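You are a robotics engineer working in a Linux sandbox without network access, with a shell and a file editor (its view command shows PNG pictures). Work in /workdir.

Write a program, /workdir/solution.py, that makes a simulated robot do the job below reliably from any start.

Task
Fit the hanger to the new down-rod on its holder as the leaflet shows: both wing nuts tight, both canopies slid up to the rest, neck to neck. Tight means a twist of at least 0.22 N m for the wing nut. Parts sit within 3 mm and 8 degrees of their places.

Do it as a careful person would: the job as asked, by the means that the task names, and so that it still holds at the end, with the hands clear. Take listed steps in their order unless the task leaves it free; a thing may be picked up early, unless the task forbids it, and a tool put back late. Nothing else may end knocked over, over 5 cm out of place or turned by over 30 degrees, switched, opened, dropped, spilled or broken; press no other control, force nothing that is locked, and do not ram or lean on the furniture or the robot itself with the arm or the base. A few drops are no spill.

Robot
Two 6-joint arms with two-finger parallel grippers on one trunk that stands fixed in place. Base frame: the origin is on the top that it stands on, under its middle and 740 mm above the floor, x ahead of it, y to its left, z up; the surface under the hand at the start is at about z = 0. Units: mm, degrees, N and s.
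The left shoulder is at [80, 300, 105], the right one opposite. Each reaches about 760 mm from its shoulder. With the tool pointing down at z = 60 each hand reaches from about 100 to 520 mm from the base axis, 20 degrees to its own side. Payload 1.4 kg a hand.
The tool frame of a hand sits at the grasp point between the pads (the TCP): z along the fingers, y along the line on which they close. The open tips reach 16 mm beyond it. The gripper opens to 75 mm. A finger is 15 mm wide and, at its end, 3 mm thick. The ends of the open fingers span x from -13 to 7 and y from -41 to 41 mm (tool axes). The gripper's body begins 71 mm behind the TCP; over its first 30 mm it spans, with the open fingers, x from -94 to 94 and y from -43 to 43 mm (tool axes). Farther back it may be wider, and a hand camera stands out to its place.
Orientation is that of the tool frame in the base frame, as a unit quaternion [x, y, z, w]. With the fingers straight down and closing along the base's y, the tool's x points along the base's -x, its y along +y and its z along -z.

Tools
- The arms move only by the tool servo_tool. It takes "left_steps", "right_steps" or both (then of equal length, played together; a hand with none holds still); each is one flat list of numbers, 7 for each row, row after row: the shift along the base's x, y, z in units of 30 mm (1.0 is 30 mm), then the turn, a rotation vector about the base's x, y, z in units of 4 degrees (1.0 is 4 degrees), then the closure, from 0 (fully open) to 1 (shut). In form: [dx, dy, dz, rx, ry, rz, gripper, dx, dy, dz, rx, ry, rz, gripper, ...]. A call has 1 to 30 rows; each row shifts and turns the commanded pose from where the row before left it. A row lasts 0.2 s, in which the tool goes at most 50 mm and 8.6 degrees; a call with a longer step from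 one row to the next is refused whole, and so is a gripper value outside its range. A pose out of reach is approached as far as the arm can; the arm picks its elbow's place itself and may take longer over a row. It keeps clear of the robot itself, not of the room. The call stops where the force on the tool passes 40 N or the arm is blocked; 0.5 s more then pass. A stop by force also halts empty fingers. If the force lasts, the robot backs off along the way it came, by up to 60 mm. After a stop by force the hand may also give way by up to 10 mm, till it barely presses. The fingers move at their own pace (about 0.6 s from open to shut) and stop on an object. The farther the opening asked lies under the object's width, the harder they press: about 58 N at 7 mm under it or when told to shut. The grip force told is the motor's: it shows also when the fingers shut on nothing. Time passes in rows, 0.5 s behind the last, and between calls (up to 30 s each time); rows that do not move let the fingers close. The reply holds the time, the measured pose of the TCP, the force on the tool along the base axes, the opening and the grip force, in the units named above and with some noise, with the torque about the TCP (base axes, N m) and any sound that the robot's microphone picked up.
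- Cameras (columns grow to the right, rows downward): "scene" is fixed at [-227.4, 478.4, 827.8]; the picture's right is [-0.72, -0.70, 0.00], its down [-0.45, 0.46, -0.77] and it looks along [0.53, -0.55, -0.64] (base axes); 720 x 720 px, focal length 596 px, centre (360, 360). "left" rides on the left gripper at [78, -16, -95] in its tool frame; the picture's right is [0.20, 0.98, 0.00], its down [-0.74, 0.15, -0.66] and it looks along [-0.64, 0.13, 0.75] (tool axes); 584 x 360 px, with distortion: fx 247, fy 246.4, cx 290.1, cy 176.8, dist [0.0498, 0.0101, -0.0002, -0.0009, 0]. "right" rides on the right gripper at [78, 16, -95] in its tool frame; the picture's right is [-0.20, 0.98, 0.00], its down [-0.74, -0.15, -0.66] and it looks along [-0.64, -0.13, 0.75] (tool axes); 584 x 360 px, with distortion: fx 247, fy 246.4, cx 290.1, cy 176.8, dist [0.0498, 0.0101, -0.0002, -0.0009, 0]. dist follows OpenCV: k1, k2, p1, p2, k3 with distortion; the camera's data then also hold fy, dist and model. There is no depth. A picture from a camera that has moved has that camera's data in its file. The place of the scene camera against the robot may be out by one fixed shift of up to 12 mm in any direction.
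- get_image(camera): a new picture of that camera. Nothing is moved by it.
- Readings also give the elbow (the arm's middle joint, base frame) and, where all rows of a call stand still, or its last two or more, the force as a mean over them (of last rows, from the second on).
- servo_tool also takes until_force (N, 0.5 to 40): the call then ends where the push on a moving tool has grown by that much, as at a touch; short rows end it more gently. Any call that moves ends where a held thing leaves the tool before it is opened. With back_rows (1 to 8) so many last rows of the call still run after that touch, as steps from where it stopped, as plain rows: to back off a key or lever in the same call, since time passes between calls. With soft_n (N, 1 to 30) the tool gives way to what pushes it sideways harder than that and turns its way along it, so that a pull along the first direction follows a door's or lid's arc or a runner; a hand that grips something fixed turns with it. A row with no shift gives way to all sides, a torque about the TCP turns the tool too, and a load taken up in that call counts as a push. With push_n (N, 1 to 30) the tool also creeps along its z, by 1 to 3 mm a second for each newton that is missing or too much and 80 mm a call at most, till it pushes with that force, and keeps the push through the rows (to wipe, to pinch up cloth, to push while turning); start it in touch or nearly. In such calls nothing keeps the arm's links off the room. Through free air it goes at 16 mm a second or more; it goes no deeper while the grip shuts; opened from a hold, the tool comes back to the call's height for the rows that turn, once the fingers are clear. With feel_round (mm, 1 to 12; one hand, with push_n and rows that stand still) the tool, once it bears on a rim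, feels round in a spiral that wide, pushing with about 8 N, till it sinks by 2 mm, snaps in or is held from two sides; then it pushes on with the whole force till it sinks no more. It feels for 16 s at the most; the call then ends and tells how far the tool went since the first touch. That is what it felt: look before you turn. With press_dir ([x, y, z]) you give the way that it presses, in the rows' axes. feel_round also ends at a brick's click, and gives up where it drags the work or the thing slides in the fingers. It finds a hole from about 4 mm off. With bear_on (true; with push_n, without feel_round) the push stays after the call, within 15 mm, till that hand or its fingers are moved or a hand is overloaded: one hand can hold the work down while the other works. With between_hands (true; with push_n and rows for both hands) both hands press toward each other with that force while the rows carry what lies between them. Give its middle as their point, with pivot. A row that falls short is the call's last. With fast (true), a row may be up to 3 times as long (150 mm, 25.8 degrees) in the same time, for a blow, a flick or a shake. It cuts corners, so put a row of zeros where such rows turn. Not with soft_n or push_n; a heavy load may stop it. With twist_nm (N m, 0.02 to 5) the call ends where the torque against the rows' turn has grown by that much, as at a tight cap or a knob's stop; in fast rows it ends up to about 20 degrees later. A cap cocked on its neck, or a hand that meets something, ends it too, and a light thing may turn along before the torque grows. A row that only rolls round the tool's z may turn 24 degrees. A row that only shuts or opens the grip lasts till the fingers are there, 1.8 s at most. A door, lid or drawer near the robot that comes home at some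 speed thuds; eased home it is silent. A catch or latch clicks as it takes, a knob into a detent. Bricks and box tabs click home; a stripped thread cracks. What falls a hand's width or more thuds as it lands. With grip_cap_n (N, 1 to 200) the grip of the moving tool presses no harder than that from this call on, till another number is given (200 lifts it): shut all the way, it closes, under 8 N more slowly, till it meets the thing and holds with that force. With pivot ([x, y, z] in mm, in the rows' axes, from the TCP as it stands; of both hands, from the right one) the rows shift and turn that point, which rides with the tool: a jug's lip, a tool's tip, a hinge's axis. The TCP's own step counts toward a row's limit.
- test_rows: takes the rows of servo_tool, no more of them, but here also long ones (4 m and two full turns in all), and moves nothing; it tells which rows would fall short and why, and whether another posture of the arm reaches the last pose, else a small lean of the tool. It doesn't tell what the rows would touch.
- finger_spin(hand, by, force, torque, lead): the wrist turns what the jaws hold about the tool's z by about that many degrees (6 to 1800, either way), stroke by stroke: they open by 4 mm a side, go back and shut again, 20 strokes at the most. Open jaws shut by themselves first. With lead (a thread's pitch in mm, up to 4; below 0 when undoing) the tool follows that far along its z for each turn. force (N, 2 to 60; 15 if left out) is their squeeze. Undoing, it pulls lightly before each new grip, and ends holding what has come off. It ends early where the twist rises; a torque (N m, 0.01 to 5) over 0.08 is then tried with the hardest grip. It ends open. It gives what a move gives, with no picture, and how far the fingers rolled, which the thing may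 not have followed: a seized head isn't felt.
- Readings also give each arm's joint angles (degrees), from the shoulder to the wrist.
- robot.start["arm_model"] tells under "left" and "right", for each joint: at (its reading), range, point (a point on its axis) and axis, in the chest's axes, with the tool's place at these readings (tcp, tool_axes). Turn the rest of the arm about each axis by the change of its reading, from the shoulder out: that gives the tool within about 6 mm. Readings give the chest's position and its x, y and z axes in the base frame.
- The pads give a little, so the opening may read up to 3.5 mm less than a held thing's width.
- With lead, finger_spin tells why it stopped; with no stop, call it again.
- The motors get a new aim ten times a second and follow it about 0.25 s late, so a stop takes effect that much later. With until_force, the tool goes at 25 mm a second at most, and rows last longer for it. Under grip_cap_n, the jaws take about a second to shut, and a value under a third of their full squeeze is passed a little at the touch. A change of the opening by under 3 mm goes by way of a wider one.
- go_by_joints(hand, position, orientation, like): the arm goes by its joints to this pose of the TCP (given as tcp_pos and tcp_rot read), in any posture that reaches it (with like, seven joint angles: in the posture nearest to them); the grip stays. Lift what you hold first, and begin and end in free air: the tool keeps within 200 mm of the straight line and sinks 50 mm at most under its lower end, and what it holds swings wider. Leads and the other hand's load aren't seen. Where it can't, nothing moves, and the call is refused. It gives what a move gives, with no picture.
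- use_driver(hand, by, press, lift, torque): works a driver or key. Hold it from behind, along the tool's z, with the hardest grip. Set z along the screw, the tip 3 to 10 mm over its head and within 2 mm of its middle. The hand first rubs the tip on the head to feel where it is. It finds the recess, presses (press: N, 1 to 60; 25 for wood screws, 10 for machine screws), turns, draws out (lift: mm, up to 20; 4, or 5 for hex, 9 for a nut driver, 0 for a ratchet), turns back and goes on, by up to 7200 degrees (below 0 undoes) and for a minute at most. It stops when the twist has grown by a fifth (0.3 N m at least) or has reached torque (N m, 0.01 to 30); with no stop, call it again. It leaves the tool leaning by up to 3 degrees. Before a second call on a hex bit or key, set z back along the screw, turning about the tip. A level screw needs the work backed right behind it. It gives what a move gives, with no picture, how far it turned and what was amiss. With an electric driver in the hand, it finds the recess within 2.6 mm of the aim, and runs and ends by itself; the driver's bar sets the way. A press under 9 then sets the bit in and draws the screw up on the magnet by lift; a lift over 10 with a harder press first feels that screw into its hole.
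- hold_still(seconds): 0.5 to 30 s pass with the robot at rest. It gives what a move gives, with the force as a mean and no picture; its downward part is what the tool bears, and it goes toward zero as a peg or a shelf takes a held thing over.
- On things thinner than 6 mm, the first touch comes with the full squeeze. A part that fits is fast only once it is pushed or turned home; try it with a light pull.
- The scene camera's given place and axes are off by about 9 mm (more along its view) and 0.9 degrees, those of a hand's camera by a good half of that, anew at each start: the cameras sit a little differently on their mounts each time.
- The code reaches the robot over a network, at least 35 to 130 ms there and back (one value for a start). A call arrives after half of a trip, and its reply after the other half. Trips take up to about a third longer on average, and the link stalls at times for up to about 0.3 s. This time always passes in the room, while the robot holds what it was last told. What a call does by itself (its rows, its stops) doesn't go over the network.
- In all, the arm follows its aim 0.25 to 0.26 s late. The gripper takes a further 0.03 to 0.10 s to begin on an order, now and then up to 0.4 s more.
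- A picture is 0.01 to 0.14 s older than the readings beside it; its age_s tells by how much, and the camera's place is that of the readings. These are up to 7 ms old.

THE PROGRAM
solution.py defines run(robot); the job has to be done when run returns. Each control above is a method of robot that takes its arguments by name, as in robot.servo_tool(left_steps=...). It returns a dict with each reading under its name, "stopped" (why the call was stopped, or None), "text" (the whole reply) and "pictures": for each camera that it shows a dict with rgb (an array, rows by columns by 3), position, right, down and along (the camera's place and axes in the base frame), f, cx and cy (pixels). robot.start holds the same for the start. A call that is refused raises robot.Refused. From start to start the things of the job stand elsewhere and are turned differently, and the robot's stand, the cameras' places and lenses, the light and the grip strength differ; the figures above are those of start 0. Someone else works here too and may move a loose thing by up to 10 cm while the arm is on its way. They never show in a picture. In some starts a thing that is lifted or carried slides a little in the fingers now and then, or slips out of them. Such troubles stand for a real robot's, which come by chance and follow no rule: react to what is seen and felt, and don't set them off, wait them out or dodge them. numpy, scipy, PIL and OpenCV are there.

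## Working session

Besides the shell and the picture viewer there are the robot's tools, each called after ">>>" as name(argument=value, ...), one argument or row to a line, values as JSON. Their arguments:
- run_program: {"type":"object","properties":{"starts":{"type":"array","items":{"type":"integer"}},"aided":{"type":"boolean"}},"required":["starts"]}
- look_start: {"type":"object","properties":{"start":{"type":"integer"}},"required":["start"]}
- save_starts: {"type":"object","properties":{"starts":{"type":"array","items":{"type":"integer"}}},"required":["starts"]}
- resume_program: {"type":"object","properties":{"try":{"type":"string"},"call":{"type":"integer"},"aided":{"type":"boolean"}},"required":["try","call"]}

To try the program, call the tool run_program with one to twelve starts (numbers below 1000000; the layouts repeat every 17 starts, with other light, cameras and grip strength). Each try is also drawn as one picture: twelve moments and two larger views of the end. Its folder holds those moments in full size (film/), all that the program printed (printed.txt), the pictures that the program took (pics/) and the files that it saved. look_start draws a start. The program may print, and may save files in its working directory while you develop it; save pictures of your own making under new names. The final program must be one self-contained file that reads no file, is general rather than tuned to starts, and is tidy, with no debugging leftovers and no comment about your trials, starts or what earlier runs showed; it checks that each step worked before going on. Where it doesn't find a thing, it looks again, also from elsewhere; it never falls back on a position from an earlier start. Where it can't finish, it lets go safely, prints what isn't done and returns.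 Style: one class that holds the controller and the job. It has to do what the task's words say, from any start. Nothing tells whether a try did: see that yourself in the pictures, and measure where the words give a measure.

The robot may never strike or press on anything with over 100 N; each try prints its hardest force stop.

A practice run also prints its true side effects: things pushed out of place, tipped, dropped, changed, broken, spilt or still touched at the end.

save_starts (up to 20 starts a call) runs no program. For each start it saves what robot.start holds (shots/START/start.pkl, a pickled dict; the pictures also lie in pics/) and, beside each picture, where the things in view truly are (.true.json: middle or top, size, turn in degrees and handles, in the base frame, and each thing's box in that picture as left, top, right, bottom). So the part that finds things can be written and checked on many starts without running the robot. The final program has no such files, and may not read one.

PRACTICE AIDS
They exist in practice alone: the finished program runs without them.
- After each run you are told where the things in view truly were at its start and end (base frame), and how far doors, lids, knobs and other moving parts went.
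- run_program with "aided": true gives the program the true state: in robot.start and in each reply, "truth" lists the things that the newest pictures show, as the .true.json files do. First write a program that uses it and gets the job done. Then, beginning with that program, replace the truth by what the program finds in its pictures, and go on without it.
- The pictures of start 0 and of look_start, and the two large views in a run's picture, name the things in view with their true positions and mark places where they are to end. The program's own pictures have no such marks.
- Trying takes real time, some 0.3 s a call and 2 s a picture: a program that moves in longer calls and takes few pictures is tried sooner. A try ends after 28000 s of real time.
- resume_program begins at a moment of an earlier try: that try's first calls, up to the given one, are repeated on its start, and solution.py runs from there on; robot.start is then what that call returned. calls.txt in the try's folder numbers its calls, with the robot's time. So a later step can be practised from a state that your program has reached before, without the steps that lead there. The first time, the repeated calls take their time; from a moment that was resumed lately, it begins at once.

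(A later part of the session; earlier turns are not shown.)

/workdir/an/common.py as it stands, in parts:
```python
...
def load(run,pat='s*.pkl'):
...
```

```bash
cd /workdir && cat src/c_vision.py src/d_planning.py
```

```text
# --------------------------------------------------------------------------
# Pictures and the edges of meshes in them
# --------------------------------------------------------------------------


def lens_of(picture):
    return Record(focal=np.array([picture["f"], picture.get("fy", picture["f"])], float),
                  centre=np.array([picture["cx"], picture["cy"]], float),
                  warp=np.array(picture.get("dist", np.zeros(5)), float), size=picture["rgb"].shape[1::-1])


def camera_of(picture):
    axes = np.array([picture["right"], picture["down"], picture["along"]], float).T
    return pose(picture["position"], Rotation.from_matrix(axes).as_matrix())


def to_pixels(lens, local):
    """Pixels of points given in the camera's frame."""
    flat = local[..., :2] / np.maximum(local[..., 2:], 1.0)
    k1, k2, p1, p2, k3 = lens.warp
    x, y = flat[..., 0], flat[..., 1]
    square = np.minimum(x * x + y * y, 4.0)
    scale = 1 + square * (k1 + square * (k2 + square * k3))
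    warped = np.stack([x * scale + 2 * p1 * x * y + p2 * (square + 2 * x * x),
                       y * scale + 2 * p2 * x * y + p1 * (square + 2 * y * y)], -1)
    return warped * lens.focal + lens.centre - 0.5


def project(view, points):
    return to_pixels(view.lens, (np.asarray(points, float) - view.camera[:3, 3]) @ view.camera[:3, :3])


def rays_of(lens, pixels):
    """Directions (x, y, 1) in the camera's frame."""
    matrix = np.array([[lens.focal[0], 0, lens.centre[0] - 0.5], [0, lens.focal[1], lens.centre[1] - 0.5], Z])
    pixels = np.asarray(pixels, float)
    flat = cv2.undistortPointsIter(pixels.reshape(-1, 1, 2), matrix, lens.warp, None, None, (1, 12, 0))
    return np.c_[flat.reshape(-1, 2), np.ones(len(flat))].reshape(pixels.shape[:-1] + (3,))


def in_frame(lens, pixels, border=3):
    return ((pixels >= border) & (pixels < np.array(lens.size) - 1 - border)).all(-1)


def sample(image, pixels, method=cv2.INTER_LINEAR):
    """The image's values at pixels (rows, columns, 2)."""
    pixels = pixels.astype(np.float32)
    return cv2.remap(image, pixels[..., 0], pixels[..., 1], method, borderMode=cv2.BORDER_REPLICATE)


def cast(scene, rays):
    """For rays (x, y, 1) from the origin of the scene's frame: the depth of the first face and its index."""
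    facing = np.einsum("ij,ij->i", scene.normals, scene.quads[:, 0])
    flat = scene.quads[..., :2] / np.maximum(scene.quads[..., 2:], 1e-3)
    low, high = rays[:, :2].min(0), rays[:, :2].max(0)
    faces = np.flatnonzero((facing < 0) & (scene.quads[..., 2].max(1) > 0)
                           & (flat.max(1) >= low).all(1) & (flat.min(1) <= high).all(1))
    depth, first = np.full(len(rays), np.inf), np.full(len(rays), -1)
    if len(faces):
        quads, directions = scene.quads[faces], rays.astype(np.float32)
        walls = unit(np.cross(np.roll(quads, -1, 1), quads)).astype(np.float32)
        inside = directions @ walls[:, 0].T >= -1e-6
        for corner in range(1, 4):
            inside &= directions @ walls[:, corner].T >= -1e-6
        ray, face = np.nonzero(inside)
        face = faces[face]
        along = facing[face] / np.minimum(np.einsum("ij,ij->i", scene.normals[face], rays[ray]), -1e-9)
        order = np.argsort(-along)
        depth[ray[order]], first[ray[order]] = along[order], face[order]
    return depth, first


def outline(view, mesh, frame, around=None, spacing=3.0, border=3):
    """Visible points on the mesh's edges, each with its normal in the picture and what lies on either side."""
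    to_camera = inverse(view.camera)
    body = placed(mesh, to_camera @ frame)
    front = np.einsum("ijk,ik->ij", body.sides, body.edges[:, 0]) < 0
    crease = np.einsum("ij,ij->i", body.sides[:, 0], body.sides[:, 1]) < 0.82
    edges = np.flatnonzero(((front[:, 0] != front[:, 1]) | (crease & front.all(1)))
                           & (body.edges[..., 2].min(1) > 15))
    ends = to_pixels(view.lens, body.edges[edges])
    counts = np.minimum(np.linalg.norm(ends[:, 1] - ends[:, 0], axis=1), 600) / spacing
    counts = np.diff(np.floor(np.r_[0, np.cumsum(counts)] + 0.5)).astype(int)
    edge = np.repeat(edges, counts)
    share = (np.arange(len(edge)) - np.repeat(np.cumsum(counts) - counts, counts) + 0.5) / np.repeat(counts, counts)
    step = body.edges[edge, 1] - body.edges[edge, 0]
    local = body.edges[edge, 0] + share[:, None] * step
    pixels = to_pixels(view.lens, local)
    keep = np.flatnonzero(in_frame(view.lens, pixels, border))
    if view.hidden is not None and len(keep) and border > 0:
        keep = keep[sample(view.hidden, pixels[None, keep], cv2.INTER_NEAREST)[0] == 0]
    if not len(keep):
        return None
    edge, share, step, local, pixels = edge[keep], share[keep], step[keep], local[keep], pixels[keep]
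    tangent = unit(to_pixels(view.lens, local + 0.05 * unit(step)) - pixels)
    normals = np.c_[tangent[:, 1], -tangent[:, 0]]
    scene = body if around is None else joined(body, placed(around, to_camera))
    rays = local / local[:, 2:]
    aside = np.c_[normals / view.lens.focal, np.zeros(len(rays))]
    depth, face = (a.reshape(3, -1) for a in cast(scene, np.concatenate([rays, rays - aside, rays + aside])))
    materials = np.r_[scene.materials, MAT][face[1:]]
    facing = np.r_[scene.normals, [to_camera[:3, 2]]][face[1:]]
    with np.errstate(invalid="ignore"):
        jump = ~(np.abs(depth[1] - depth[2]) < 5)
    folded = (facing[0] * facing[1]).sum(1) < 0.85
    seen = (depth[0] > local[:, 2] - 0.6) & (face[1:].max(0) >= 0) & ((materials[0] != materials[1]) | folded | jump)
    if not seen.any():
        return None
    points = mesh.edges[edge, 0] + share[:, None] * (mesh.edges[edge, 1] - mesh.edges[edge, 0])
    return Record(points=points[seen], pixels=pixels[seen], normals=normals[seen], materials=materials.T[seen],
                  edge=edge[seen], share=share[seen], weight=elbow_room(pixels[seen], normals[seen], spacing))


def elbow_room(pixels, normals, spacing):
    """A weight for each point of an outline: low where another edge runs too close beside it to be told apart."""
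    a, b = cKDTree(pixels).query_pairs(2.5 + spacing / 2, output_type="ndarray").T
    apart = np.abs(((pixels[a] - pixels[b]) * normals[a]).sum(1))
    crowded = (np.abs((normals[a] * normals[b]).sum(1)) > 0.97) & (apart > 0.6) & (apart < 2.8)
    weight = np.ones(len(pixels))
    weight[np.r_[a[crowded], b[crowded]]] = 0.15
    return weight


def profiles(view, line, reach):
    """The colours across the outline in steps of half a pixel, and those steps."""
    steps = np.arange(-2 * reach - 4, 2 * reach + 4.5) / 2
    across = line.pixels[:, None] + steps[:, None] * line.normals[:, None]
    along = (line.normals @ [[0, 1], [-1, 0]])[:, None]
    colours = sum(sample(view.rgb, across + k * along, cv2.INTER_CUBIC).astype(np.float32) for k in (-0.8, 0, 0.8))
    return cv2.GaussianBlur(colours / 3, (5, 1), 1.0), steps


REDNESS = np.array([0, 1, 0, 1, 0, 1, 0, 0])


def find_edges(view, line, reach):
    """For each point of the outline: how far along its normal the picture's edge lies, and how clear it is."""
    colours, steps = profiles(view, line, reach)
    slope = colours[:, 2:] - colours[:, :-2]
    red, green, blue = slope.transpose(2, 0, 1)
    strength = np.sqrt((red + green + blue) ** 2 / 9 + 2 * (red - green) ** 2 + (green - blue) ** 2)
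    expected = REDNESS[line.materials[:, 1]] - REDNESS[line.materials[:, 0]]
    expected = expected * (line.materials.min(1) == MAT)
    warmth = (colours[..., 0] - colours[..., 1]) / (colours.mean(2) + 20)
    change = expected[:, None] * (warmth[:, 8:] - warmth[:, :-8])
    likely = np.where(expected[:, None] != 0, np.clip(change / 0.12, 0.02, 1), 1.0)
    before, middle, after = strength[:, 2:-4], strength[:, 3:-3], strength[:, 4:-2]
    clarity = middle / (colours.mean(2)[:, 4:-4] * 0.04 + 3)
    score = np.where((middle >= before) & (middle > after), clarity / (1 + clarity / 4), 0) * likely
    best = (score * np.exp(-0.5 * (steps[4:-4] / (0.7 * reach)) ** 2)).argmax(1)
    rows = np.arange(len(best))
    a, b, c = before[rows, best], middle[rows, best], after[rows, best]
    offsets = steps[4:-4][best] + 0.25 * np.clip((c - a) / np.maximum(2 * b - a - c, 1e-6), -1, 1)
    return offsets, np.clip((score[rows, best] - 0.5) / 1.5, 0, 1)


def edge_jacobian(view, line, points, pivot):
    """How the outline moves along its normals as its points shift (mm) and turn (degrees) about the pivot."""
    pixels = project(view, points)
    slope = np.stack([((project(view, points + 0.1 * axis) - pixels) * line.normals).sum(1) / 0.1
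                      for axis in np.eye(3)], 1)
    return np.c_[slope, np.radians(np.cross(points - pivot, slope))]


def edge_field(view, blur):
    """The direction of the picture's edges as a doubled angle, of length 1 on a clear edge, spread by blur pixels."""
    if blur not in view.fields:
        if 0 not in view.fields:
            colours = cv2.GaussianBlur(view.rgb.astype(np.float32), (0, 0), 0.8)
            floor = (colours.mean(2) * 0.025 + 1.5) ** 2
            mixed = cv2.transform(colours, np.array([[1 / 3, 1 / 3, 1 / 3], [1.4, -1.4, 0], [0, 1, -1]]))
            dx, dy = (cv2.Sobel(mixed, -1, k, 1 - k, scale=1 / 8) for k in (1, 0))
            xx, xy, yy = (dx * dx).sum(2), (dx * dy).sum(2), (dy * dy).sum(2)
            peak = cv2.dilate(xx + yy, np.ones((3, 3)))
            view.fields[0] = np.dstack([xx - yy, 2 * xy]) / (peak + floor)[..., None]
            if view.hidden is not None:
                view.fields[0][view.hidden > 0] = 0
        if blur:
            view.fields[blur] = cv2.GaussianBlur(view.fields[0], (0, 0), blur) * np.hypot(1, blur)
    return view.fields[blur]


def edge_scores(view, points, normals, blur):
    """How well edges run through the points (trials, count, 3) across these normals, for each point."""
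    pixels = project(view, points)
    field = sample(edge_field(view, blur), pixels)
    doubled = np.stack([normals[..., 0] ** 2 - normals[..., 1] ** 2, 2 * normals[..., 0] * normals[..., 1]], -1)
    return np.minimum((field * doubled).sum(-1), 1) * in_frame(view.lens, pixels, 1)


def lattice(*axes):
    return np.stack(np.meshgrid(*axes, indexing="ij"), -1).reshape(-1, len(axes))


def subset(line, keep):
    return Record(**{name: values[keep] for name, values in vars(line).items()})


# --------------------------------------------------------------------------
# Fitting poses. A spread is a matrix (6, n) that takes n unit errors to a step of the pose.
# --------------------------------------------------------------------------


def spread_of(*sizes):
    return np.diag(np.array(sizes, float))


def trial_scores(views, lines, frame, steps, blur):
    """The number of outline points that lie on edges, for each step away from the frame."""
    rotations = Rotation.from_rotvec(np.radians(steps[:, 3:])).as_matrix() @ frame[:3, :3]
    scores = np.zeros(len(steps))
    for view, line in zip(views, lines):
        if line is not None:
            points = line.points.astype(np.float32) @ rotations.transpose(0, 2, 1).astype(np.float32)
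            scores += edge_scores(view, points + (frame[:3, 3] + steps[:, :3])[:, None], line.normals, blur).sum(1)
    return scores


def search(views, lines, frame, spread, blurs, count=1500, seed=0):
    """The errors within the spread with which the outlines match the edges best, by narrowing random trials."""
    chance = np.random.default_rng(seed)
    basis = np.linalg.svd(spread, full_matrices=False)[2]
    trials = chance.normal(0, 1.2, (2 * count, len(basis)))
    for stage, blur in enumerate(blurs):
        scores = trial_scores(views, lines, frame, trials @ basis @ spread.T, blur)
        scores *= 1 - 0.004 * (trials ** 2).sum(1)
        best = trials[np.argsort(-scores)[:count // (25 * (stage + 1))]]
        pairs = best[chance.integers(len(best), size=(3, count))]
        trials = np.r_[best, pairs[0] + 0.25 * (pairs[1] - pairs[2])
                       + chance.normal(0, 0.12 / (stage + 1), pairs[0].shape)]
    return best[0] @ basis


def fit(views, mesh, frame, spread, reaches=(4, 2, 2), around=None, errors=None, spacing=3.0, keep=None, drift=0.0):
    """Bring the mesh's outline onto the edges in the views, near the frame within the spread.

    Each view's camera may stand off its given place by about drift.
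    """
    own = spread.shape[1]
    errors = np.r_[np.zeros(own) if errors is None else errors, np.zeros(3 * len(views))]
    firmness, support, total = np.eye(len(errors)), 0.0, 0
    for reach in reaches:
        current, found = nudged(frame, spread @ errors[:own]), []
        for k, view in enumerate(views):
            drifts = drift * np.eye(3, len(errors), own + 3 * k)
            view = Record(**{**vars(view), "camera": shifted(view.camera, -drifts @ errors)})
            line = outline(view, mesh[k] if isinstance(mesh, list) else mesh, current, around, spacing)
            if line is not None and keep is not None:
                line = subset(line, keep(line)) if keep(line).any() else None
            if line is not None:
                slopes = edge_jacobian(view, line, apply(current, line.points), current[:3, 3])
                slopes = slopes @ spread @ np.eye(own, len(errors)) + slopes[:, :3] @ drifts
                found.append((slopes, *find_edges(view, line, reach), line.weight))
        if not found:
            break
        slopes, offsets, clarity, room = (np.concatenate(column) for column in zip(*found))
        step = np.zeros(len(errors))
        for tolerance in np.maximum(reach * np.array([0.7, 0.5, 0.35, 0.25, 0.25]), 0.7):
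            weights = room * clarity / (1 + ((offsets - slopes @ step) / tolerance) ** 2) ** 2 * spacing / 3
            firmness = np.eye(len(errors)) + (slopes.T * weights) @ slopes
            step = np.linalg.solve(firmness, slopes.T @ (weights * offsets) - errors)
        errors = errors + step
        support, total = (room * clarity * (np.abs(offsets - slopes @ step) < 0.9)).sum(), room.sum()
    errors, doubt = errors[:own], np.linalg.inv(firmness)[:own, :own]
    return Record(frame=nudged(frame, spread @ errors), errors=errors, doubt=doubt, support=support, total=total,
                  share=support / max(total, 1), spread=spread @ np.linalg.cholesky(doubt))


def widened(spread, *more):
    """The spread of the sum of independent errors, with six columns at most."""
    axes, sizes, _ = np.linalg.svd(np.hstack([spread, *more]), full_matrices=False)
    return (axes * sizes)[:, sizes > 1e-3]


def root_of(doubt):
    """The spread that has this covariance."""
    return np.linalg.cholesky(doubt + 1e-6 * np.eye(6))


def seen_from(frame, spread):
    """A spread given in the frame's axes, in the outer axes."""
    return np.r_[frame[:3, :3] @ spread[:3], frame[:3, :3] @ spread[3:]]


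def locate(views, kind, frame, spread, around, drift=0.0):
    """Fit a part in the views; where its pose is too loosely known for that, search first."""
    loose = np.linalg.norm(spread[:3], 2) + np.radians(np.linalg.norm(spread[3:], 2)) * min(kind.radius, 50) / 2
    loose *= views[0].lens.focal[0] / np.linalg.norm(frame[:3, 3] - views[0].camera[:3, 3])
    errors = None
    if loose > 2.5:
        lines = [outline(view, kind.mesh, frame, around, spacing=2 + kind.radius / 20) for view in views]
        blurs = (4, 2, 1, 1) if loose > 12 else (2, 1, 1)
        errors = search(views, lines, frame, spread, blurs, int(np.clip(60 * loose, 300, 1200)))
    return fit(views, kind.mesh, frame, spread, (3, 2, 2), around, errors, 2 + kind.radius / 60, drift=drift)


def fit_bench(view, mesh, frame, spread, around):
    """Fit the bench in a hand's view; the more loosely its pose is known, the wider the search that goes before."""
    line, fits = outline(view, mesh, frame, spacing=8, border=-30), []
    loose = 0 if line is None else np.median(np.linalg.norm(
        edge_jacobian(view, line, apply(frame, line.points), frame[:3, 3]) @ spread, axis=1))
    for seed in range(4 if loose > 5 else 1):
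        blurs, reaches = ((8, 6, 4, 3, 2), (8, 6, 4, 3, 2, 2)) if loose > 5 else ((3, 2, 1), (4, 2))
        errors = search([view], [line], frame, spread, blurs, int(min(250 * loose, 1500)), seed) if loose > 1.2 else None
        fits.append(fit([view], mesh, frame, spread, reaches, around, errors, spacing=4))
        fits[-1].loose = loose
        if fits[-1].share > 0.72:
            break
    return max(fits, key=lambda found: found.support * found.share)


def find_bench(view):
    """Where the bench stands in the frame of this distant view's camera pose."""
    best = (-np.inf, None)
    for y in np.arange(-500, 501, 125):
        for yaw in (-8, -4, 0, 4, 8):
            frame = pose((450, y, 0), turn(Z, yaw))
            line = outline(view, BENCH_MESH, frame, spacing=6, border=-100)
            if line is not None:
                steps = lattice(np.arange(-100, 101, 6), np.arange(-63, 64, 6), *[[0]] * 4)
                scores = trial_scores([view], [line], frame, steps, 2)
                best = max(best, (scores.max(), shifted(frame, steps[scores.argmax(), :3])), key=lambda pair: pair[0])
    spread = spread_of(6, 6, 8, 0.6, 0.6, 1.2)
    errors = search([view], [outline(view, BENCH_MESH, best[1], spacing=5)], best[1], spread, (2, 1, 1), 600)
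    return fit([view], BENCH_MESH, best[1], spread, (3, 2, 2), errors=errors)
# --------------------------------------------------------------------------
# Clearance and paths
# --------------------------------------------------------------------------

UPPER_ARM = block(-40, 40, -50, 50, -40, 300)


def carried(frames, balls):
    """The middles of balls that ride with frames: (frames, balls, 3)."""
    return balls[:, :3] @ frames[:, :3, :3].transpose(0, 2, 1) + frames[:, None, :3, 3]


def gaps_to(solids, points, radii, beyond=60.0):
    """For each set of balls its least distance to the solids, up to beyond."""
    gaps = np.full(len(points), beyond)
    middles = points.mean(1)
    spans = (np.linalg.norm(points - middles[:, None], axis=2) + radii).max(1)
    near = distances(solids, middles) < spans + beyond
    for solid, sets in zip(solids[:, None], near):
        if sets.any():
            found = distances(solid, points[sets].reshape(-1, 3)).reshape(-1, len(radii))
            gaps[sets] = np.minimum(gaps[sets], (found - radii).min(1))
    return gaps


def clearance(root, joints, balls, solids, spare=0.0):
    """The least gap of the arm and the tool's balls to the solids and the table; all but the fingertips keep spare."""
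    frames = link_frames(root, np.atleast_2d(joints))
    low = balls[:, 2] > -30
    arm = np.concatenate([carried(frames[:, link], link_balls) for link, link_balls in LINK_BALLS], 1)
    groups = [(carried(frames[:, 6], balls[part]), balls[part, 3]) for part in (low, ~low)]
    groups.append((arm, np.concatenate([link_balls[:, 3] for _, link_balls in LINK_BALLS])))
    gaps = [np.minimum(gaps_to(solids, points, radii), (points[..., 2] - radii).min(1))
            for points, radii in groups]
    upper_arm = np.linalg.inv(frames[:, 1]) @ frames[:, 6]
    own = gaps_to(UPPER_ARM, carried(upper_arm, balls[~low]), balls[~low, 3])
    return np.minimum(gaps[0], np.min([*gaps[1:], own], 0) - spare)


def arm_solids(frames):
    return np.concatenate([moved(UPPER_ARM, frames[1]), block(-100, 35, -50, 50, -40, 285, frames[2]),
                           block(-80, 45, -60, 60, -40, 110, frames[3]), block(-100, 105, -65, 65, -200, TIP, frames[6])])


def through(postures, step=2.5):
    """Postures in small steps along straight lines in joint space."""
    path = [np.array(postures[:1])]
    for start, end in zip(postures, postures[1:]):
        count = int(np.abs((end - start) * [1, 1, 1, 0.6, 0.6, 0.35]).max() / step) + 1
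        path.append(np.linspace(start, end, count + 1)[1:])
    return np.concatenate(path)


def free_path(root, start, goal, balls, solids, wanted=25.0):
    """A path in joint space that keeps the wanted gap, or near its ends the gap that these have; else None."""
    ends = np.minimum(clearance(root, [start, goal], balls, solids) - 1, wanted)
    chance = np.random.default_rng(0)
    for attempt in range(150):
        if attempt < 7:
            lift = np.array([0, -4.0 * attempt, 0, 0, 0, 0])
            vias = [start + lift, goal + lift]
        else:
            spread = np.array([8, 14, 14, 16, 10, 15]) * (0.5 + attempt / 100)
            vias = [start + share * (goal - start) + chance.normal([0, -20, 8, 0, 0, 0], spread)
                    for share in np.sort(chance.uniform(-0.2, 1.2, 2)).clip(0, 1)]
            first, last = chance.normal([0, -4, 1, 0, 0, 0], [1.5, 2, 2, 2, 0, 0], (2, 6))
            vias = [start + first, *vias, goal + last]
        path = through([start, *np.clip(vias, JOINT_LOW + 3, JOINT_HIGH - 3), goal] if attempt else [start, goal])
        places = tool_at(root, path)[:, :3, 3]
        need = np.minimum(ends[:, None] + 0.2 * np.linalg.norm(places - places[[0, -1], None], axis=2), wanted).min(0)
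        need -= np.abs(need) * 0.5 * min(1, attempt // 20 / 4)
        if all((clearance(root, path[k::4], balls, solids) >= need[k::4]).all() for k in (2, 0, 1, 3) if k < len(path)):
            return path
    return None


def between(start, end, count):
    """Poses along the straight line from start, which is left out, to end."""
    step = difference(end, start)
    return np.array([nudged(start, step * (k + 1) / count) for k in range(count)])


# --------------------------------------------------------------------------
# Grasps
# --------------------------------------------------------------------------


def grasps_of(kind, frame):
    """Tool poses that pinch the part where it lies, and the width of each."""
    if kind.holds:
        tools, widths = frame @ np.array([hold for hold, _ in kind.holds]), np.array([width for _, width in kind.holds])
        return tools[tools[:, 2, 2] < -0.2], widths[tools[:, 2, 2] < -0.2]
    pinches = kind.pinches[np.abs(kind.pinches[:, 3:6] @ frame[2, :3]) < 0.72]
    points, closing = apply(frame, pinches[:, :3]), pinches[:, 3:6] @ frame[:3, :3].T
    down = unit(closing * closing[:, 2:] - Z)
    tools = np.tile(np.eye(4), (len(TILTS), len(pinches), 1, 1))
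    for tool, tilt in zip(tools, TILTS):
        tool[:, :3, :3] = np.stack([np.cross(closing, down), closing, down], -1) @ turn(Y, -tilt)
        pads = {depth: pad_point(tilt, depth) for depth in set(pinches[:, 7])}
        tool[:, :3, 3] = points - np.einsum("nij,nj->ni", tool[:, :3, :3], [pads[depth] for depth in pinches[:, 7]])
    return tools.reshape(-1, 4, 4), np.tile(pinches[:, 6], len(TILTS))


def all_shifted(frames, shifts):
    frames = np.array(frames)
    frames[..., :3, 3] += shifts
    return frames


def backed(tools, distance):
    """Tool poses drawn back along the fingers."""
    return all_shifted(tools, -distance * tools[..., :3, 2])


def visits(tools, away):
    """The stages through which a hand comes to these poses and leaves them, each with the gap wanted there."""
    lifted = all_shifted(tools, 2.5 * Z)
    return [(lifted, 2.5), (backed(lifted, 10), 8), (backed(tools, 40), 15), (all_shifted(tools, away), 10)]
```

```bash
cd /workdir && cat src/c_w_finding.py probe.py drive.py
```

```text
# --------------------------------------------------------------------------
# Finding loose parts by their colours
# --------------------------------------------------------------------------

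MAT_MESH = box(-470, 262, -755, 375, -1, 0, MAT)


def solid_mesh(solids):
    """Boxes round the solids."""
    return joined(*[placed(box(*np.repeat(solid[12:15], 2) * ([-1, 1] * 3), OTHER),
                           pose(solid[:3], solid[3:12].reshape(3, 3).T)) for solid in solids])


def flat_view(view):
    """The view without its lens's distortion."""
    lens = Record(**{**vars(view.lens), "warp": np.zeros(5)})
    rays = np.dstack([(np.dstack(np.meshgrid(*map(np.arange, lens.size))) + 0.5 - lens.centre) / lens.focal,
                      np.ones(lens.size[::-1])])
    pixels = to_pixels(view.lens, 10 * rays)
    hidden = sample(view.hidden, pixels, cv2.INTER_NEAREST) | ~in_frame(view.lens, pixels, 0)
    return Record(rgb=sample(view.rgb, pixels), lens=lens, camera=view.camera, hidden=hidden, screens=view.screens)


def paint(image, view, mesh):
    """Paint the materials of the mesh's faces into a view without distortion."""
    local = placed(mesh, inverse(view.camera))
    front = (np.einsum("ij,ij->i", local.normals, local.quads[:, 0]) < 0) & (local.quads[..., 2].max(1) > 10)
    for quad, material in zip(local.quads[front], local.materials[front]):
        if quad[:, 2].min() < 10:
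            quad = np.linspace(quad, np.roll(quad, -1, 0), 200, axis=1).reshape(-1, 3)
            quad = quad[quad[:, 2] > 10]
        if len(quad):
            cv2.fillConvexPoly(image, np.round(to_pixels(view.lens, quad) * 8).astype(np.int32), int(material), shift=3)
    return image


def log_colours(rgb):
    """For each pixel its redness, blueness and brightness, as logarithms."""
    logs = np.log(cv2.GaussianBlur(rgb.astype(np.float32), (0, 0), 0.8) + 6)
    return cv2.transform(logs, np.array([[1, -1, 0], [0, -1, 1], [0.3, 0.6, 0.1]]))


# For each material its redness, blueness and brightness: the ends of their range, and their scatter. Brightness counts
# against the mat nearby, and so does the mat's own colour; OTHER is the blend at an edge between mat and wood.
SHADES = {MAT: [(-0.02, -0.01, 0.05), (0.02, 0.01, -0.25), (0.03, 0.025, 0.2)],
          WOOD: [(0.09, -0.15, 0), (0.31, -0.46, 0), (0.05, 0.06, 0.7)],
          OTHER: [(-0.2, -0.13, 0), (0.24, -0.31, 0), (0.05, 0.06, 0.7)],
          STEEL: [(0, 0, -0.3), (0, 0, 0.8), (0.055, 0.05, 0.25)],
          BRASS: [(0.05, -0.43, 0), (0.25, -1.45, -0.3), (0.09, 0.09, 0.7)],
          RUBBER: [(0, 0, -0.5), (0, 0, -2), (0.055, 0.05, 0.2)],
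          BROWN: [(0.18, -0.1, -0.3), (0.55, -0.5, -1.1), (0.05, 0.06, 0.45)]}
PART_MATERIALS = (STEEL, BRASS, RUBBER, BROWN)
CELL = 2.5
LEVELS = np.array([1.5, 6, 11, 17, 25, 35, 47])


def likeness(colours, material):
    start, end, scatter = np.array(SHADES[material], np.float32)
    along, offset = (end - start) / scatter, (colours - start) / scatter
    offset -= np.clip(offset @ along / (along @ along), 0, 1)[..., None] * along
    return 1 / (1 + np.einsum("...i,...i", offset, offset) / 4) ** 3


def material_chances(view):
    """For a view without distortion: how surely each pixel shows each part material, and where that can be told."""
    labels = np.full(view.hidden.shape, OTHER, np.uint8)
    for mesh in (MAT_MESH, BENCH_MESH):
        paint(labels, view, mesh)
    labels[(paint(view.hidden * OTHER, view, view.screens) > 0)] = OTHER
    near = {label: cv2.dilate(np.uint8(labels == label), np.ones((7, 7))) for label in (MAT, WOOD, OTHER)}
    mat, colours = (labels == MAT) & (near[WOOD] + near[OTHER] == 0), log_colours(view.rgb)
    if mat.sum() < 1500:
        return None
    paled = np.interp(colours[mat, 2], (4.7, 5.2, 5.5), (1, 0.75, 0.2))
    colours[..., :2] -= np.median(colours[mat, :2] - np.outer(paled, (-0.21, -0.14)), 0)
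    weight = np.float32(mat * (0.02 + (colours[..., 0] < -0.04) * (colours[..., 1] > -0.3)))
    sums = cv2.resize(np.dstack([colours * weight[..., None], weight]), None, fx=1 / 8, fy=1 / 8, interpolation=cv2.INTER_AREA)
    sums = cv2.GaussianBlur(sums, (0, 0), 2) + 0.01 * cv2.GaussianBlur(sums, (0, 0), 10)
    nearby = cv2.resize(sums[..., :3] / (sums[..., 3:] + 1e-20), view.lens.size)
    usual = 0.03 + 2 * near[MAT] * likeness(colours - nearby, MAT)
    colours[..., 2] -= nearby[..., 2]
    usual += near[WOOD] * (2 * likeness(colours, WOOD) + near[MAT] * likeness(colours, OTHER))
    chances = np.dstack([likeness(colours, material) for material in PART_MATERIALS])
    return chances / (chances + usual[..., None]), 1 - near[OTHER]


def ground_under(points):
    """The height of the mat or the wood under each point (x, y)."""
    solids = WOODEN_SOLIDS[WOODEN_SOLIDS[:, 11] > 0.99]
    inside = (np.abs(points[:, None, :2] - solids[:, :2]) < solids[:, 12:14]).all(2)
    return (inside * (solids[:, 2] + solids[:, 14])).max(1)


def colour_map(views, spots):
    """For a grid of cells around the spots and for levels above the ground, how surely the views show each material."""
    axes = [np.arange(low - 15, high + 15, CELL) for low, high in zip(spots.min(0)[:2], spots.max(0)[:2])]
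    cells = lattice(*axes)
    cells = np.c_[cells, ground_under(cells)].astype(np.float32)
    sums, weights = np.zeros((len(cells), len(LEVELS), 4), np.float32), np.full((len(cells), len(LEVELS)), 0.25)
    walls = WOODEN_SOLIDS[(WOODEN_SOLIDS[:, 14] > 19) & (WOODEN_SOLIDS[:, 15] == 0)]
    for view in map(flat_view, views):
        found, eye = material_chances(view), view.camera[:3, 3]
        ranges = np.linalg.norm(cells - eye, axis=1)
        own = np.flatnonzero((ranges < 480) & ((cells - eye) @ view.camera[:3, 2] > 60))
        own = own[in_frame(view.lens, project(view, cells[own]), -20)]
        own = own[~screened(walls, eye[None], cells[own] + 12 * Z)[0]]
        for part in np.array_split(own, len(own) // 30000 + 1) if found and len(own) else ():
            pixels = project(view, cells[part, None] + LEVELS[:, None] * Z)
            weight = in_frame(view.lens, pixels, 1) * sample(found[1], pixels, cv2.INTER_NEAREST)
            weight = weight * np.minimum((280 / ranges[part, None]) ** 3, 1.5)
            sums[part] += sample(found[0], pixels) * weight[..., None]
            weights[part] += weight
    shape = tuple(map(len, axes))
    return Record(cells=cells.reshape(*shape, 3), free=np.ones(shape, bool),
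                  chances=np.float32(sums / weights[..., None]).reshape(*shape, len(LEVELS), 4))


def surface_points(mesh, count):
    quads, chance = mesh.quads, np.random.default_rng(0)
    areas = np.linalg.norm(np.cross(quads[:, 2] - quads[:, 0], quads[:, 3] - quads[:, 1]), axis=1)
    quads = quads[chance.choice(len(quads), count, p=areas / areas.sum())]
    a, b = chance.uniform(size=(2, count, 1))
    return (1 - a) * ((1 - b) * quads[:, 0] + b * quads[:, 1]) + a * ((1 - b) * quads[:, 3] + b * quads[:, 2])


def filled(chances, margin, points):
    """For each cell, the mean of the padded chances (levels, rows, columns) at these points from it."""
    rows, columns = np.array(chances.shape[1:]) - 2 * margin
    steps = zip(np.abs(points[:, 2:] - LEVELS).argmin(1), *(np.round(points[:, :2].T / CELL).astype(int) + margin))
    return sum(chances[level, i:i + rows, j:j + columns] for level, i, j in steps) / len(points)


def proposals(stock, kind):
    """The places where the colour map fills a part of this kind but not its surroundings, with the likeliest poses."""
    margin, chance = int(kind.radius / CELL) + 7, np.random.default_rng(0)
    chances = stock.chances[..., PART_MATERIALS.index(kind.mesh.materials[0])].transpose(2, 0, 1)
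    chances = np.pad(chances, ((0, 0), (margin, margin), (margin, margin)))
    frames, scores, rests = [], [], []
    for number, rest in enumerate(kind.rests):
        inside = apply(rest, surface_points(kind.mesh, 70))
        around = apply(rest, surface_points(kind.mesh, 2000)) + ring(circle(10, 2000), 0)
        around = around[distances(moved(kind.solids, rest), around).min(0) > 6]
        around = around[chance.integers(len(around), size=70)]
        period = 360 / kind.turns if abs(rest[2, 2]) > 0.99 else 360
        for yaw in np.linspace(0, period, max(int(period * kind.radius / 450), 1), endpoint=False):
            spin = pose(rotation=turn(Z, yaw))
            scores.append(filled(chances, margin, apply(spin, inside)) - filled(chances, margin, apply(spin, around)))
            frames.append(spin @ rest)
            rests.append(number)
    scores, rests = np.array(scores), np.array(rests)
    best = scores.max(0) * stock.free
    while best.max() > 0.04:
        peak = np.unravel_index(best.argmax(), best.shape)
        apart = np.linalg.norm(stock.cells[..., :2] - stock.cells[peak][:2], axis=2)
        local, cells = scores[:, apart < 12], stock.cells[apart < 12]
        order = np.argsort(-local.max(1))
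        picks = [k for number in range(len(kind.rests)) for k in order[rests[order] == number][:3 if number else 1]]
        yield Record(score=best[peak], frames=[shifted(frames[k], cells[local[k].argmax()]) for k in picks],
                     scores=local.max(1)[picks])
        best *= stock.free & (apart > 12 + kind.radius / 3)


def cross_out(stock, thing):
    """Take the room of a known thing out of the search."""
    cells = stock.cells.reshape(-1, 3)
    near = np.flatnonzero(np.linalg.norm(cells - thing.frame[:3, 3], axis=1) < thing.kind.radius + 30)
    for height in range(2, 90, 6):
        gaps = distances(moved(thing.kind.solids, thing.frame), cells[near] * [1, 1, 0] + height * Z).min(0)
        stock.free.flat[near[gaps < 3]] = False


def views_on(views, kind, frame, around, count=3):
    """The views that show most of a part at this pose, the nearest first."""
    merits = []
    for view in views:
        local = apply(inverse(view.camera), frame[:3, 3])
        near = local[2] > 40 and np.linalg.norm(local) < 520 and in_frame(view.lens, to_pixels(view.lens, local), -20)
        line = outline(view, kind.mesh, frame, around) if near else None
        merits.append(0 if line is None else len(line.points) * (local[2] / np.linalg.norm(local)) / np.linalg.norm(local))
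    return [views[k] for k in np.argsort(merits)[::-1][:count] if merits[k] > 0.3 * max(merits)]


def identify(views, kind, proposal, around):
    """The best fit of the part's edges near the proposed poses, resting flat or leaning on something."""
    views, fits = views_on(views, kind, proposal.frames[0], around, 3 + int(kind.radius / 45)), []
    shift, yaw = 2.2 + kind.corners.max(0) / 12, min(8, 300 / kind.radius)
    tries = [(frame, False, 0.85 if number else 1.0) for number, frame in enumerate(proposal.frames)
             if proposal.scores[number] > 0.6 * proposal.score]
    balls = apply(proposal.frames[0], kind.balls[:, :3]) + 0.5 * Z
    if (distances(WOODEN_SOLIDS, balls) < kind.balls[:, 3] + 4).any():
        tries += [(shifted(proposal.frames[0], lift * Z), True, 0.8) for lift in (0, 5)]
    for frame, leaning, trust in tries if views else ():
        if leaning:
            spread = seen_from(frame, spread_of(*shift[:2], 4, 18, min(14, 350 / kind.radius), yaw))
            frame, spread = locate(views, kind, frame, spread, around, 1).frame, spread / 3
        else:
            spread = np.c_[seen_from(frame, spread_of(*shift, 0, 0, 0))[:, :3] * [[1], [1], [0.15], [1], [1], [1]],
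                           spread_of(0, 0, 0, 0.5, 0.5, yaw / trust ** 4)[:, 3:]]
        fits.append(locate(views, kind, frame, spread, around, 1))
        fits[-1].leaning, fits[-1].merit = leaning, trust * fits[-1].support * fits[-1].share
        if fits[-1].share > 0.8:
            break
    return max(fits, key=lambda found: found.merit, default=None)


def find_holes(views, frame, around):
    """Fit the rod in close views of its ends: its sides first, then how far along and round them its dark holes lie."""
    frame = fit(views, ROD.mesh, frame, seen_from(frame, spread_of(0.1, 2, 2, 0.1, 1, 1)), (6, 4, 2), around, drift=1).frame
    trials = np.array([frame @ pose(shift * X, turn(X, roll)) for shift in range(-36, 37) for roll in range(-90, 90, 5)])
    patch = np.r_[circle(2.2, 8), circle(6.2, 8)]
    patch, scores = np.c_[patch, np.sqrt(9.35 ** 2 - patch[:, 1] ** 2)], 0
    for view in views:
        red = np.log(cv2.GaussianBlur(view.rgb[..., 0].astype(np.float32), (0, 0), 1) + 10)
        for end, side in lattice((-1, 1), (-1, 1)):
            points = carried(trials, patch * [1, 1, side] + end * ROD_HOLE * X)
            pixels = project(view, points)
            facing = (unit(view.camera[:3, 3] - points[:, 0]) * side * trials[:, :3, 2]).sum(1)
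            seen = (in_frame(view.lens, pixels) & (sample(view.hidden, pixels, cv2.INTER_NEAREST) == 0)).all(1)
            inside, rim = np.sort(sample(red, pixels).reshape(-1, 2, 8)).transpose(1, 0, 2)
            scores = scores + seen * np.clip(3 * facing - 1, 0, 1) * np.clip(rim[:, 1] - inside[:, 4], -0.1, 0.7)
    frame = trials[scores.argmax()]
    found = fit(views, ROD.mesh, frame, seen_from(frame, spread_of(1, 1, 1, 4, 0.3, 0.3)), (2, 2), around, drift=1)
    found.leaning = True
    return found


def find_flats(views, frame, around, drift=0.0):
    """The bolt's frame, turned about its shank to where its head's six corners are."""
    spread, yaws = seen_from(frame, spread_of(0.7, 0.7, 0.3, 0.3, 0.3, 0.1)), np.arange(0, 60, 10)
    shares = [fit(views, BOLT.mesh, frame @ pose(rotation=turn(Z, yaw)), spread, (2, 2), around, spacing=1,
                  keep=lambda line: line.points[:, 2] < -16, drift=drift).share for yaw in yaws]
    return frame @ pose(rotation=turn(Z, heading(shares @ circle(1, len(yaws))) / 6))
import sys; sys.path.insert(0,'/workdir')
from lib import *
import pickle,json,glob,os,re,time
np.set_printoptions(linewidth=200,suppress=True,precision=2)
LS=[-150,150,-250,150,150,50,0,-450,50,150,-400,-100,-100,150,50,-250,50]
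def start_no(): return int(re.search(r'start(\d+)',os.getcwd()).group(1))
def origin(k): return np.array([460-50*(k%17==10),LS[k%17]+164,0.])
def truth_of(k):
    T={}
    for f in glob.glob(f'/workdir/shots/{k%17}/pics/*.true.json'):
        for t in json.load(open(f))['things']: T[(t['name'],tuple(t['centre']))]=t
    return [t for t in T.values() if 'size' in t and 'plug' not in t['name'] and 'leaflet' not in t['name']]
KIND={'hanger bolt':BOLT,'hanger strap':STRAP,'brass bush':BUSH,'new down-rod':ROD,'rubber reel':REEL,'wide washer':WASHER,'wing nut':NUT,'new canopy':CANOPY}
KINDS_BY={k.name:k for k in KIND.values()}
def true_things(k):
    out=[]
    for t in truth_of(k):
        kind=KIND[t['name']]; plain=t['tilt'] in ((90,) if kind is CANOPY else (0,1))
        out.append(Record(kind=kind,frame=pose(np.array(t['centre'])-origin(k)+[0,0,{ROD:.5}.get(0,0)] if 0 else np.array(t['centre'])-origin(k),turn(Z,t['yaw']+30*(kind is BOLT))),spread=spread_of(2,2,.7,.5,.5,2),plain=plain,done=False,staged=False))
    for t in out:
        if t.kind is CANOPY and not t.plain: t.frame=pose(t.frame[:3,3],t.frame[:3,:3]@turn(Y,56.7*SIGN.get(k%17,1)))
    return out
SIGN={}
class Counter:
    def __init__(s,robot,n=0): s.r=robot; s.n=n; s.start=robot.start; s.Refused=getattr(robot,'Refused',Exception); s.texts=open('texts.txt','a'); s.truth={}
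    def __getattr__(s,name):
        def f(**k):
            s.n+=1; r=getattr(s.r,name)(**k)
            for t in r.get('truth') or []: s.truth[(t['name'],tuple(t.get('centre',())))]=t
            if r.get('truth'): json.dump(list(s.truth.values()),open('truth.json','w'))
            if name!='get_image': s.texts.write(f'#{s.n} {name} { {a:(b if "steps" not in a else len(b)//7) for a,b in k.items()} }\n{r.get("text")}\n'); s.texts.flush()
            return r
        return f
class Pk(pickle.Pickler):
    def persistent_id(s,o): return o.name if isinstance(o,Record) and hasattr(o,'pinches') else 'Y' if o is Y else None
class Unpk(pickle.Unpickler):
    def persistent_load(s,n): return Y if n=='Y' else KINDS_BY[n]
def save(o,f):
    with open(f,'wb') as h: Pk(h).dump(o)
def unsave(f):
    with open(f,'rb') as h: return Unpk(h).load()
class Dev(HangerFitter):
    def __init__(s,robot):
        s.logf=open('log.txt','a'); s.t0=time.process_time()
        if robot.start.get('time_s',0)>0.5:
            src,n=open('/workdir/resume.txt').read().split(); s.__dict__.update(unsave(f'/workdir/runs/{src}/ck{int(n):04d}.pk')); s.robot=Counter(robot,int(n)); s.resumed=True
        else: s.resumed=False; super().__init__(Counter(robot))
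    def say(s,*a):
        a=[round(float(x),2) if isinstance(x,(float,np.floating)) else x for x in a]
        print(f'#{s.robot.n} t{s.reply.get("time_s",0):.0f} c{time.process_time()-s.t0:.0f}',*a,file=s.logf,flush=True)
    def checkpoint(s,tag=''):
        d={k:v for k,v in s.__dict__.items() if k not in('robot','logf','t0','resumed','last','fits','views')}; d['reply']={k:v for k,v in s.reply.items() if k!='pictures'}
        save(d,'ck%04d.pk'%s.robot.n); s.say('CHECKPOINT',tag)
    def look(s,arm):
        v=super().look(arm); v.n=s.robot.n; v.hand=arm.name; s.keep(v); s.say('look',arm.name[0],int(v.anchored),v.found.share,int(v.found.total),v.found.loose); return v
    def keep(s,v):
        arm=s.arms[v.hand]
        save(Record(jpg=cv2.imencode('.png',v.rgb)[1],lens=v.lens,camera=v.camera,tool=v.tool,width=v.width,hand=v.hand,n=v.n,anchored=v.anchored,things=s.things,load=arm.load,links={h:link_frames(s.root(a),s.posture(a)) for h,a in s.arms.items()},stand=s.stand()),'v%04d.pk'%v.n)
    def refine(s,arm,thing,view,*a,**k):
        f=thing.frame; ok=super().refine(arm,thing,view,*a,**k); s.say('  refine',thing.kind.name,ok,s.last.share,int(s.last.total),difference(s.last.frame,f),thing.frame[:3,3]); s.keep(view); return ok
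    def refine_grip(s,arm,view,*a,**k):
        f=arm.load.grip; ok=super().refine_grip(arm,view,*a,**k); s.say('  grip',ok,[(round(x.share,2),int(x.total)) for x in s.fits].__repr__().replace('np.float64',''),difference(arm.load.grip,f),'sd',np.linalg.norm(arm.load.spread,axis=1)); s.keep(view[-1]); return ok
import sys; sys.path.insert(0,'/workdir')
from probe import *
import traceback
def run(robot):
    s=Dev(robot); k=start_no(); s.troubles=0; s.patience=2
    try:
        if not s.resumed:
            s.step=0; s.get_ready(); s.say('stand',s.errors[:3]+np.r_[origin(k)[:2],0])
        while s.step<len(STEPS):
            name,kind,targets=STEPS[s.step]; s.say('STEP',name); s.do_step(kind,targets); s.step+=1
            if s.step==11:
                s.checkpoint('retighten'); s.retighten(min((t for t in s.things if t.kind is NUT),key=lambda t:t.frame[1,3]))
        for a in s.arms.values(): s.park(a)
        s.say('END')
    except Exception: s.say(traceback.format_exc())
    print('step',s.step,'troubles',s.troubles)
```

```bash
cd /workdir && cat > an/t20.py <<'E'
import pickle,glob,numpy as np,sys
sys.path.insert(0,'/workdir')
from lib import *
np.set_printoptions(linewidth=200,suppress=True,precision=2)
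A={}
for f in sorted(glob.glob('/workdir/runs/020_*/D.pk')):
    D=pickle.load(open(f,'rb')); print(f,len(D))
    for tag in('zero','shift','rot','pivot'):
        d=[x for x in D if x['tag']==tag]
        print(' ',tag,'pos sd',np.std([x['T'][:3,3] for x in d],0),'f sd',np.std([x['f'] for x in d],0),'tq',np.std([x['tq'] for x in d],0))
    for x in D:
        if x['goal'] is not None: A.setdefault(x['tag'],[]).append(x['T'][:3,3]-x['goal'])
for k,v in A.items():
    v=np.array(v); print(k,len(v),'mean',v.mean(0),'sd',v.std(0),'rms lat',np.sqrt((v[:,:2]**2).sum(1).mean()).round(2))
E
python an/t20.py; cat runs/020_*/log.txt | head
```

```text
/workdir/runs/020_start234/D.pk 161
  zero pos sd [0.04 0.05 0.08] f sd [0.15 0.22 0.21] tq [0.01 0.02 0.01]
  shift pos sd [0.   0.04 0.05] f sd [0.12 0.1  0.12] tq [0.02 0.02 0.01]
  rot pos sd [0.45 0.51 0.4 ] f sd [0.76 1.2  0.77] tq [0.01 0.02 0.01]
  pivot pos sd [0.06 0.07 0.04] f sd [0.22 0.26 0.18] tq [0.02 0.02 0.01]
/workdir/runs/020_start237/D.pk 161
  zero pos sd [0.1  0.05 0.15] f sd [0.25 0.04 0.16] tq [0.   0.01 0.01]
  shift pos sd [0.05 0.   0.08] f sd [0.09 0.21 0.11] tq [0.01 0.02 0.02]
  rot pos sd [0.09 0.04 0.16] f sd [0.77 0.09 0.3 ] tq [0.02 0.02 0.03]
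  pivot pos sd [0.07 0.05 0.05] f sd [0.58 0.07 0.43] tq [0.02 0.02 0.01]
/workdir/runs/020_start300/D.pk 168
  zero pos sd [0.05 0.   0.05] f sd [0.69 0.1  0.31] tq [0.01 0.03 0.01]
  shift pos sd [0.   0.   0.07] f sd [0.34 0.08 0.15] tq [0.01 0.02 0.02]
  rot pos sd [0.09 0.12 0.05] f sd [0.26 0.18 0.14] tq [0.02 0.01 0.01]
  pivot pos sd [0.   0.   0.05] f sd [0.22 0.16 0.05] tq [0.01 0.01 0.02]
/workdir/runs/020_start301/D.pk 158
  zero pos sd [0.04 0.   0.07] f sd [0.13 0.13 0.11] tq [0.02 0.01 0.02]
  shift pos sd [0.   0.04 0.05] f sd [0.06 0.09 0.14] tq [0.01 0.01 0.02]
  rot pos sd [0.26 0.25 0.06] f sd [1.57 0.1  1.12] tq [0.01 0.02 0.02]
  pivot pos sd [0.07 0.   0.  ] f sd [0.31 0.15 0.26] tq [0.02 0.02 0.03]
hover 96 mean [-0.42  0.05 -0.39] sd [0.67 0.64 0.69] rms lat 1.02
A 32 mean [-0.39 -0.13 -0.54] sd [0.59 0.46 0.94] rms lat 0.86
B1_0 32 mean [-0.45 -0.1  -0.48] sd [0.72 0.64 0.61] rms lat 1.07
B1_1 30 mean [ 0.02 -0.15  0.13] sd [0.86 0.54 0.6 ] rms lat 1.02
B1_2 26 mean [-0.21 -0.18 -0.28] sd [0.89 0.6  0.59] rms lat 1.11
B1_3 24 mean [-0.01 -0.14  0.06] sd [0.79 0.6  0.6 ] rms lat 1.0
Bend 64 mean [-0.24 -0.07 -0.13] sd [0.76 0.49 0.58] rms lat 0.94
C 64 mean [-0.68 -0.21 -0.49] sd [1.34 0.82 0.99] rms lat 1.73
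C2 64 mean [-1.1  -0.38 -0.9 ] sd [1.9  1.2  1.47] rms lat 2.53
B2_0 32 mean [-0.58 -0.17 -0.53] sd [0.94 0.58 0.5 ] rms lat 1.26
B2_1 32 mean [-0.44 -0.08 -0.17] sd [0.92 0.48 0.49] rms lat 1.13
B2_2 29 mean [-0.49  0.07 -0.28] sd [0.96 0.41 0.59] rms lat 1.16
B2_3 27 mean [-0.53 -0.03 -0.41] sd [0.81 0.48 0.48] rms lat 1.08
```

```bash
cd /workdir && for s in 234 221 235; do echo == $s; grep -E "STEP|PLAN|try|TROUBLE|home" runs/019_start$s/log.txt | sed -E 's/^#([0-9]+) t[0-9]+ c[0-9]+/\1/; s/depth/d/; s/off/o/' | cut -c1-70 | paste -sd'|' | fold -w 4000; done
```

```text
== 234
107 STEP the outer bolt|107 PLAN bolt left 0.63 False 7.8 [ 0.   0.  55.5] 0|127 try 0 1.74 d 2.25 o 1.87|135 try 1 1.57 d 2.36 o 3.45|143 try 2 -0.81 d 5.15 o 0.62|145 home 5.5 (np.float64(6.2837792905477485), np.float64(0.69927633381|148 STEP the inner bolt|148 PLAN bolt left 0.64 False 7.8 [  0.  -64.   55.5] 0|166 try 0 -0.53 d 4.76 o 0.57|168 home 5.5 (np.float64(4.220107365080146), np.float64(0.828911603347|171 STEP the lower strap|171 PLAN strap left 1.53 False 26.0 [  0.  -32.   41.5] 0|188 try 0 3.86 d -0.61 o 3.88|195 try 1 -0.52 d 4.45 o 1.56|204 home 36.5 (np.float64(32.459138645551214), np.float64(0.4919366221|207 STEP the bush|207 PLAN bush left 1.23 False 13.0 [ 0.   0.  52.3] 0|224 try 0 -0.49 d 4.46 o 1.06|230 home 33.5 (np.float64(32.588765431643466), np.float64(1.2923466855|233 STEP the rod|233 PLAN rod left 0.97 False 19.0 [   0.  -199.2   52.5] 0|253 try 0 -0.84 d 5.36 o 1.3|259 home 33.5 (np.float64(41.75521370700509), np.float64(1.56445444381|262 STEP the reel|262 PLAN reel left 0.67 False 40.0 [ 0.  0. 52.] 0|283 try 0 0.16 d 4.48 o 2.18|301 home 33.5 (np.float64(33.43784719816264), np.float64(1.31031599451|304 STEP the upper strap|304 PLAN strap left 2.24 False 26.0 [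  0.  -32.   63.5] 0|324 try 0 2.11 d 0.7 o 0.55|332 try 1 -2.47 d 6.08 o 1.58|335 home 14.5 (np.float64(14.277116600491581), np.float64(0.7799957903|338 STEP the outer washer|338 PLAN washer left 0.69 False 24.0 [ 0.   0.  66.3] 0|357 try 0 -1.22 d 5.81 o 1.12|360 home 11.2 (np.float64(11.419290919475543), np.float64(1.0698024500|363 STEP the inner washer|363 PLAN washer left 0.7 False 24.0 [  0.  -64.   66.3] 0|373 TROUBLE Trouble the arm was stopped on its way|384 PLAN washer left 0.69 False 24.0 [  0.  -64.   66.3] 0|406 try 0 5.21 d -1.2 o 4.7|414 try 1 5.2 d -1.13 o 4.24|422 try 2 5.45 d -1.48 o 2.82|430 try 3 4.97 d -1.23 o 5.14|438 try 4 1.44 d 1.98 o 1.7|446 try 5 4.64 d -1.01 o 4.97|454 try 6 1.39 d 2.47 o 0.89|459 try 7 3.59 d -0.18 o 5.53|467 try 8 -0.43 d 4.55 o 0.68|470 home 11.2 (np.float64(10.080722455588898), np.float64(1.1570507613|473 STEP the inner wing nut|473 PLAN wing nut left 1.36 False 38.6 [  0. -64.  76.] 150|491 try 0 1.52 d 1.45 o 0.84|634 STEP the outer wing nut|634 PLAN wing nut left 3.31 False 15.0 [ 0.  0. 76.] 150|654 try 0 -0.22 d 2.28 o 2.03|662 try 1 0.74 d 1.98 o 1.82|669 try 2 0.22 d 2.35 o 2.12|677 try 3 1.07 d 2.14 o 1.35|683 try 4 2.65 d -0.04 o 0.37|691 try 5 1.2 d 1.8 o 1.68|699 try 6 0.67 d 2.23 o 2.32|706 try 7 1.86 d 0.27 o 1.35|711 try 8 2.24 d 0.56 o 1.92|719 try 9 2.84 d 0.22 o 0.71|727 try 10 0.27 d 2.34 o 2.05|734 try 11 1.86 d 0.6 o 1.16|734 TROUBLE Trouble the wing nut does not go onto its place|742 PLAN wing nut left 1.13 False 38.6 [ 0.  0. 76.] 150|760 try 0 0.77 d 1.95 o 0.56|916 STEP the first canopy|916 PLAN canopy right 2.15 True 3.0 [-300.  -360.    25.5] 0|919 TROUBLE Missing |    name,kind,targets=STEPS[s.step]; s.say('STEP',name); s.do_step(kin
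== 221
100 STEP the outer bolt|100 PLAN bolt left 0.67 False 7.8 [ 0.   0.  55.5] 0|120 try 0 -0.23 d 5.14 o 0.71|122 home 5.5 (np.float64(5.173623667243113), np.float64(1.053451779433|125 STEP the inner bolt|125 PLAN bolt left 6.26 False 7.8 [  0.  -64.   55.5] 0|140 try 0 0.0 d 3.49 o 1.65|142 home 5.5 (np.float64(4.949805393295485), np.float64(1.476905265432|145 STEP the lower strap|145 PLAN strap right 2.99 False 26.0 [  0.  -32.   41.5] 0|166 try 0 0.84 d 4.25 o 0.75|172 home 36.5 (np.float64(33.90079110607421), np.float64(1.45486438913|175 STEP the bush|175 PLAN bush left 2.32 False 13.0 [ 0.   0.  52.3] 0|197 try 0 0.34 d 4.62 o 0.74|203 home 33.5 (np.float64(32.64840333980576), np.float64(0.39774980420|206 STEP the rod|206 PLAN rod right 0.13 False 19.0 [   0.  -199.2   52.5] 0|228 try 0 0.02 d 1.88 o 2.14|236 try 1 0.39 d 1.1 o 3.98|244 try 2 0.68 d 0.93 o 3.87|251 try 3 0.38 d 1.09 o 3.08|257 try 4 0.89 d 0.97 o 3.53|262 try 5 1.16 d 0.76 o 2.37|269 try 6 1.04 d 1.46 o 4.77|277 try 7 -0.69 d 11.26 o 2.48|283 home 33.5 (np.float64(33.51607815878483), np.float64(2.52542858211|286 STEP the reel|286 PLAN reel left 0.91 False 40.0 [ 0.  0. 52.] 0|292 TROUBLE Missing |302 PLAN reel left 0.87 False 40.0 [ 0.  0. 52.] 0|306 TROUBLE Missing |316 PLAN reel left 1.04 False 40.0 [ 0.  0. 52.] 0|320 TROUBLE Missing |    name,kind,targets=STEPS[s.step]; s.say('STEP',name); s.do_step(kin
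== 235
104 STEP the outer bolt|104 PLAN bolt left 0.59 False 7.8 [ 0.   0.  55.5] 0|123 try 0 0.13 d 4.33 o 0.47|125 home 5.5 (np.float64(5.894828628482969), np.float64(0.246547186899|128 STEP the inner bolt|128 PLAN bolt left 5.07 False 7.8 [  0.  -64.   55.5] 0|148 try 0 -0.06 d 6.21 o 1.12|150 home 5.5 (np.float64(5.683348378681053), np.float64(1.811478586344|153 STEP the lower strap|153 PLAN strap left 0.96 False 26.0 [  0.  -32.   41.5] 0|173 try 0 -0.83 d 5.57 o 0.97|190 TROUBLE Trouble the strap jams|    self.slide_home(plan, 5)|  File "/workdir/lib.py", line 2044, in slide_home|    name,kind,targets=STEPS[s.step]; s.say('STEP',name); s.do_step(kin
```

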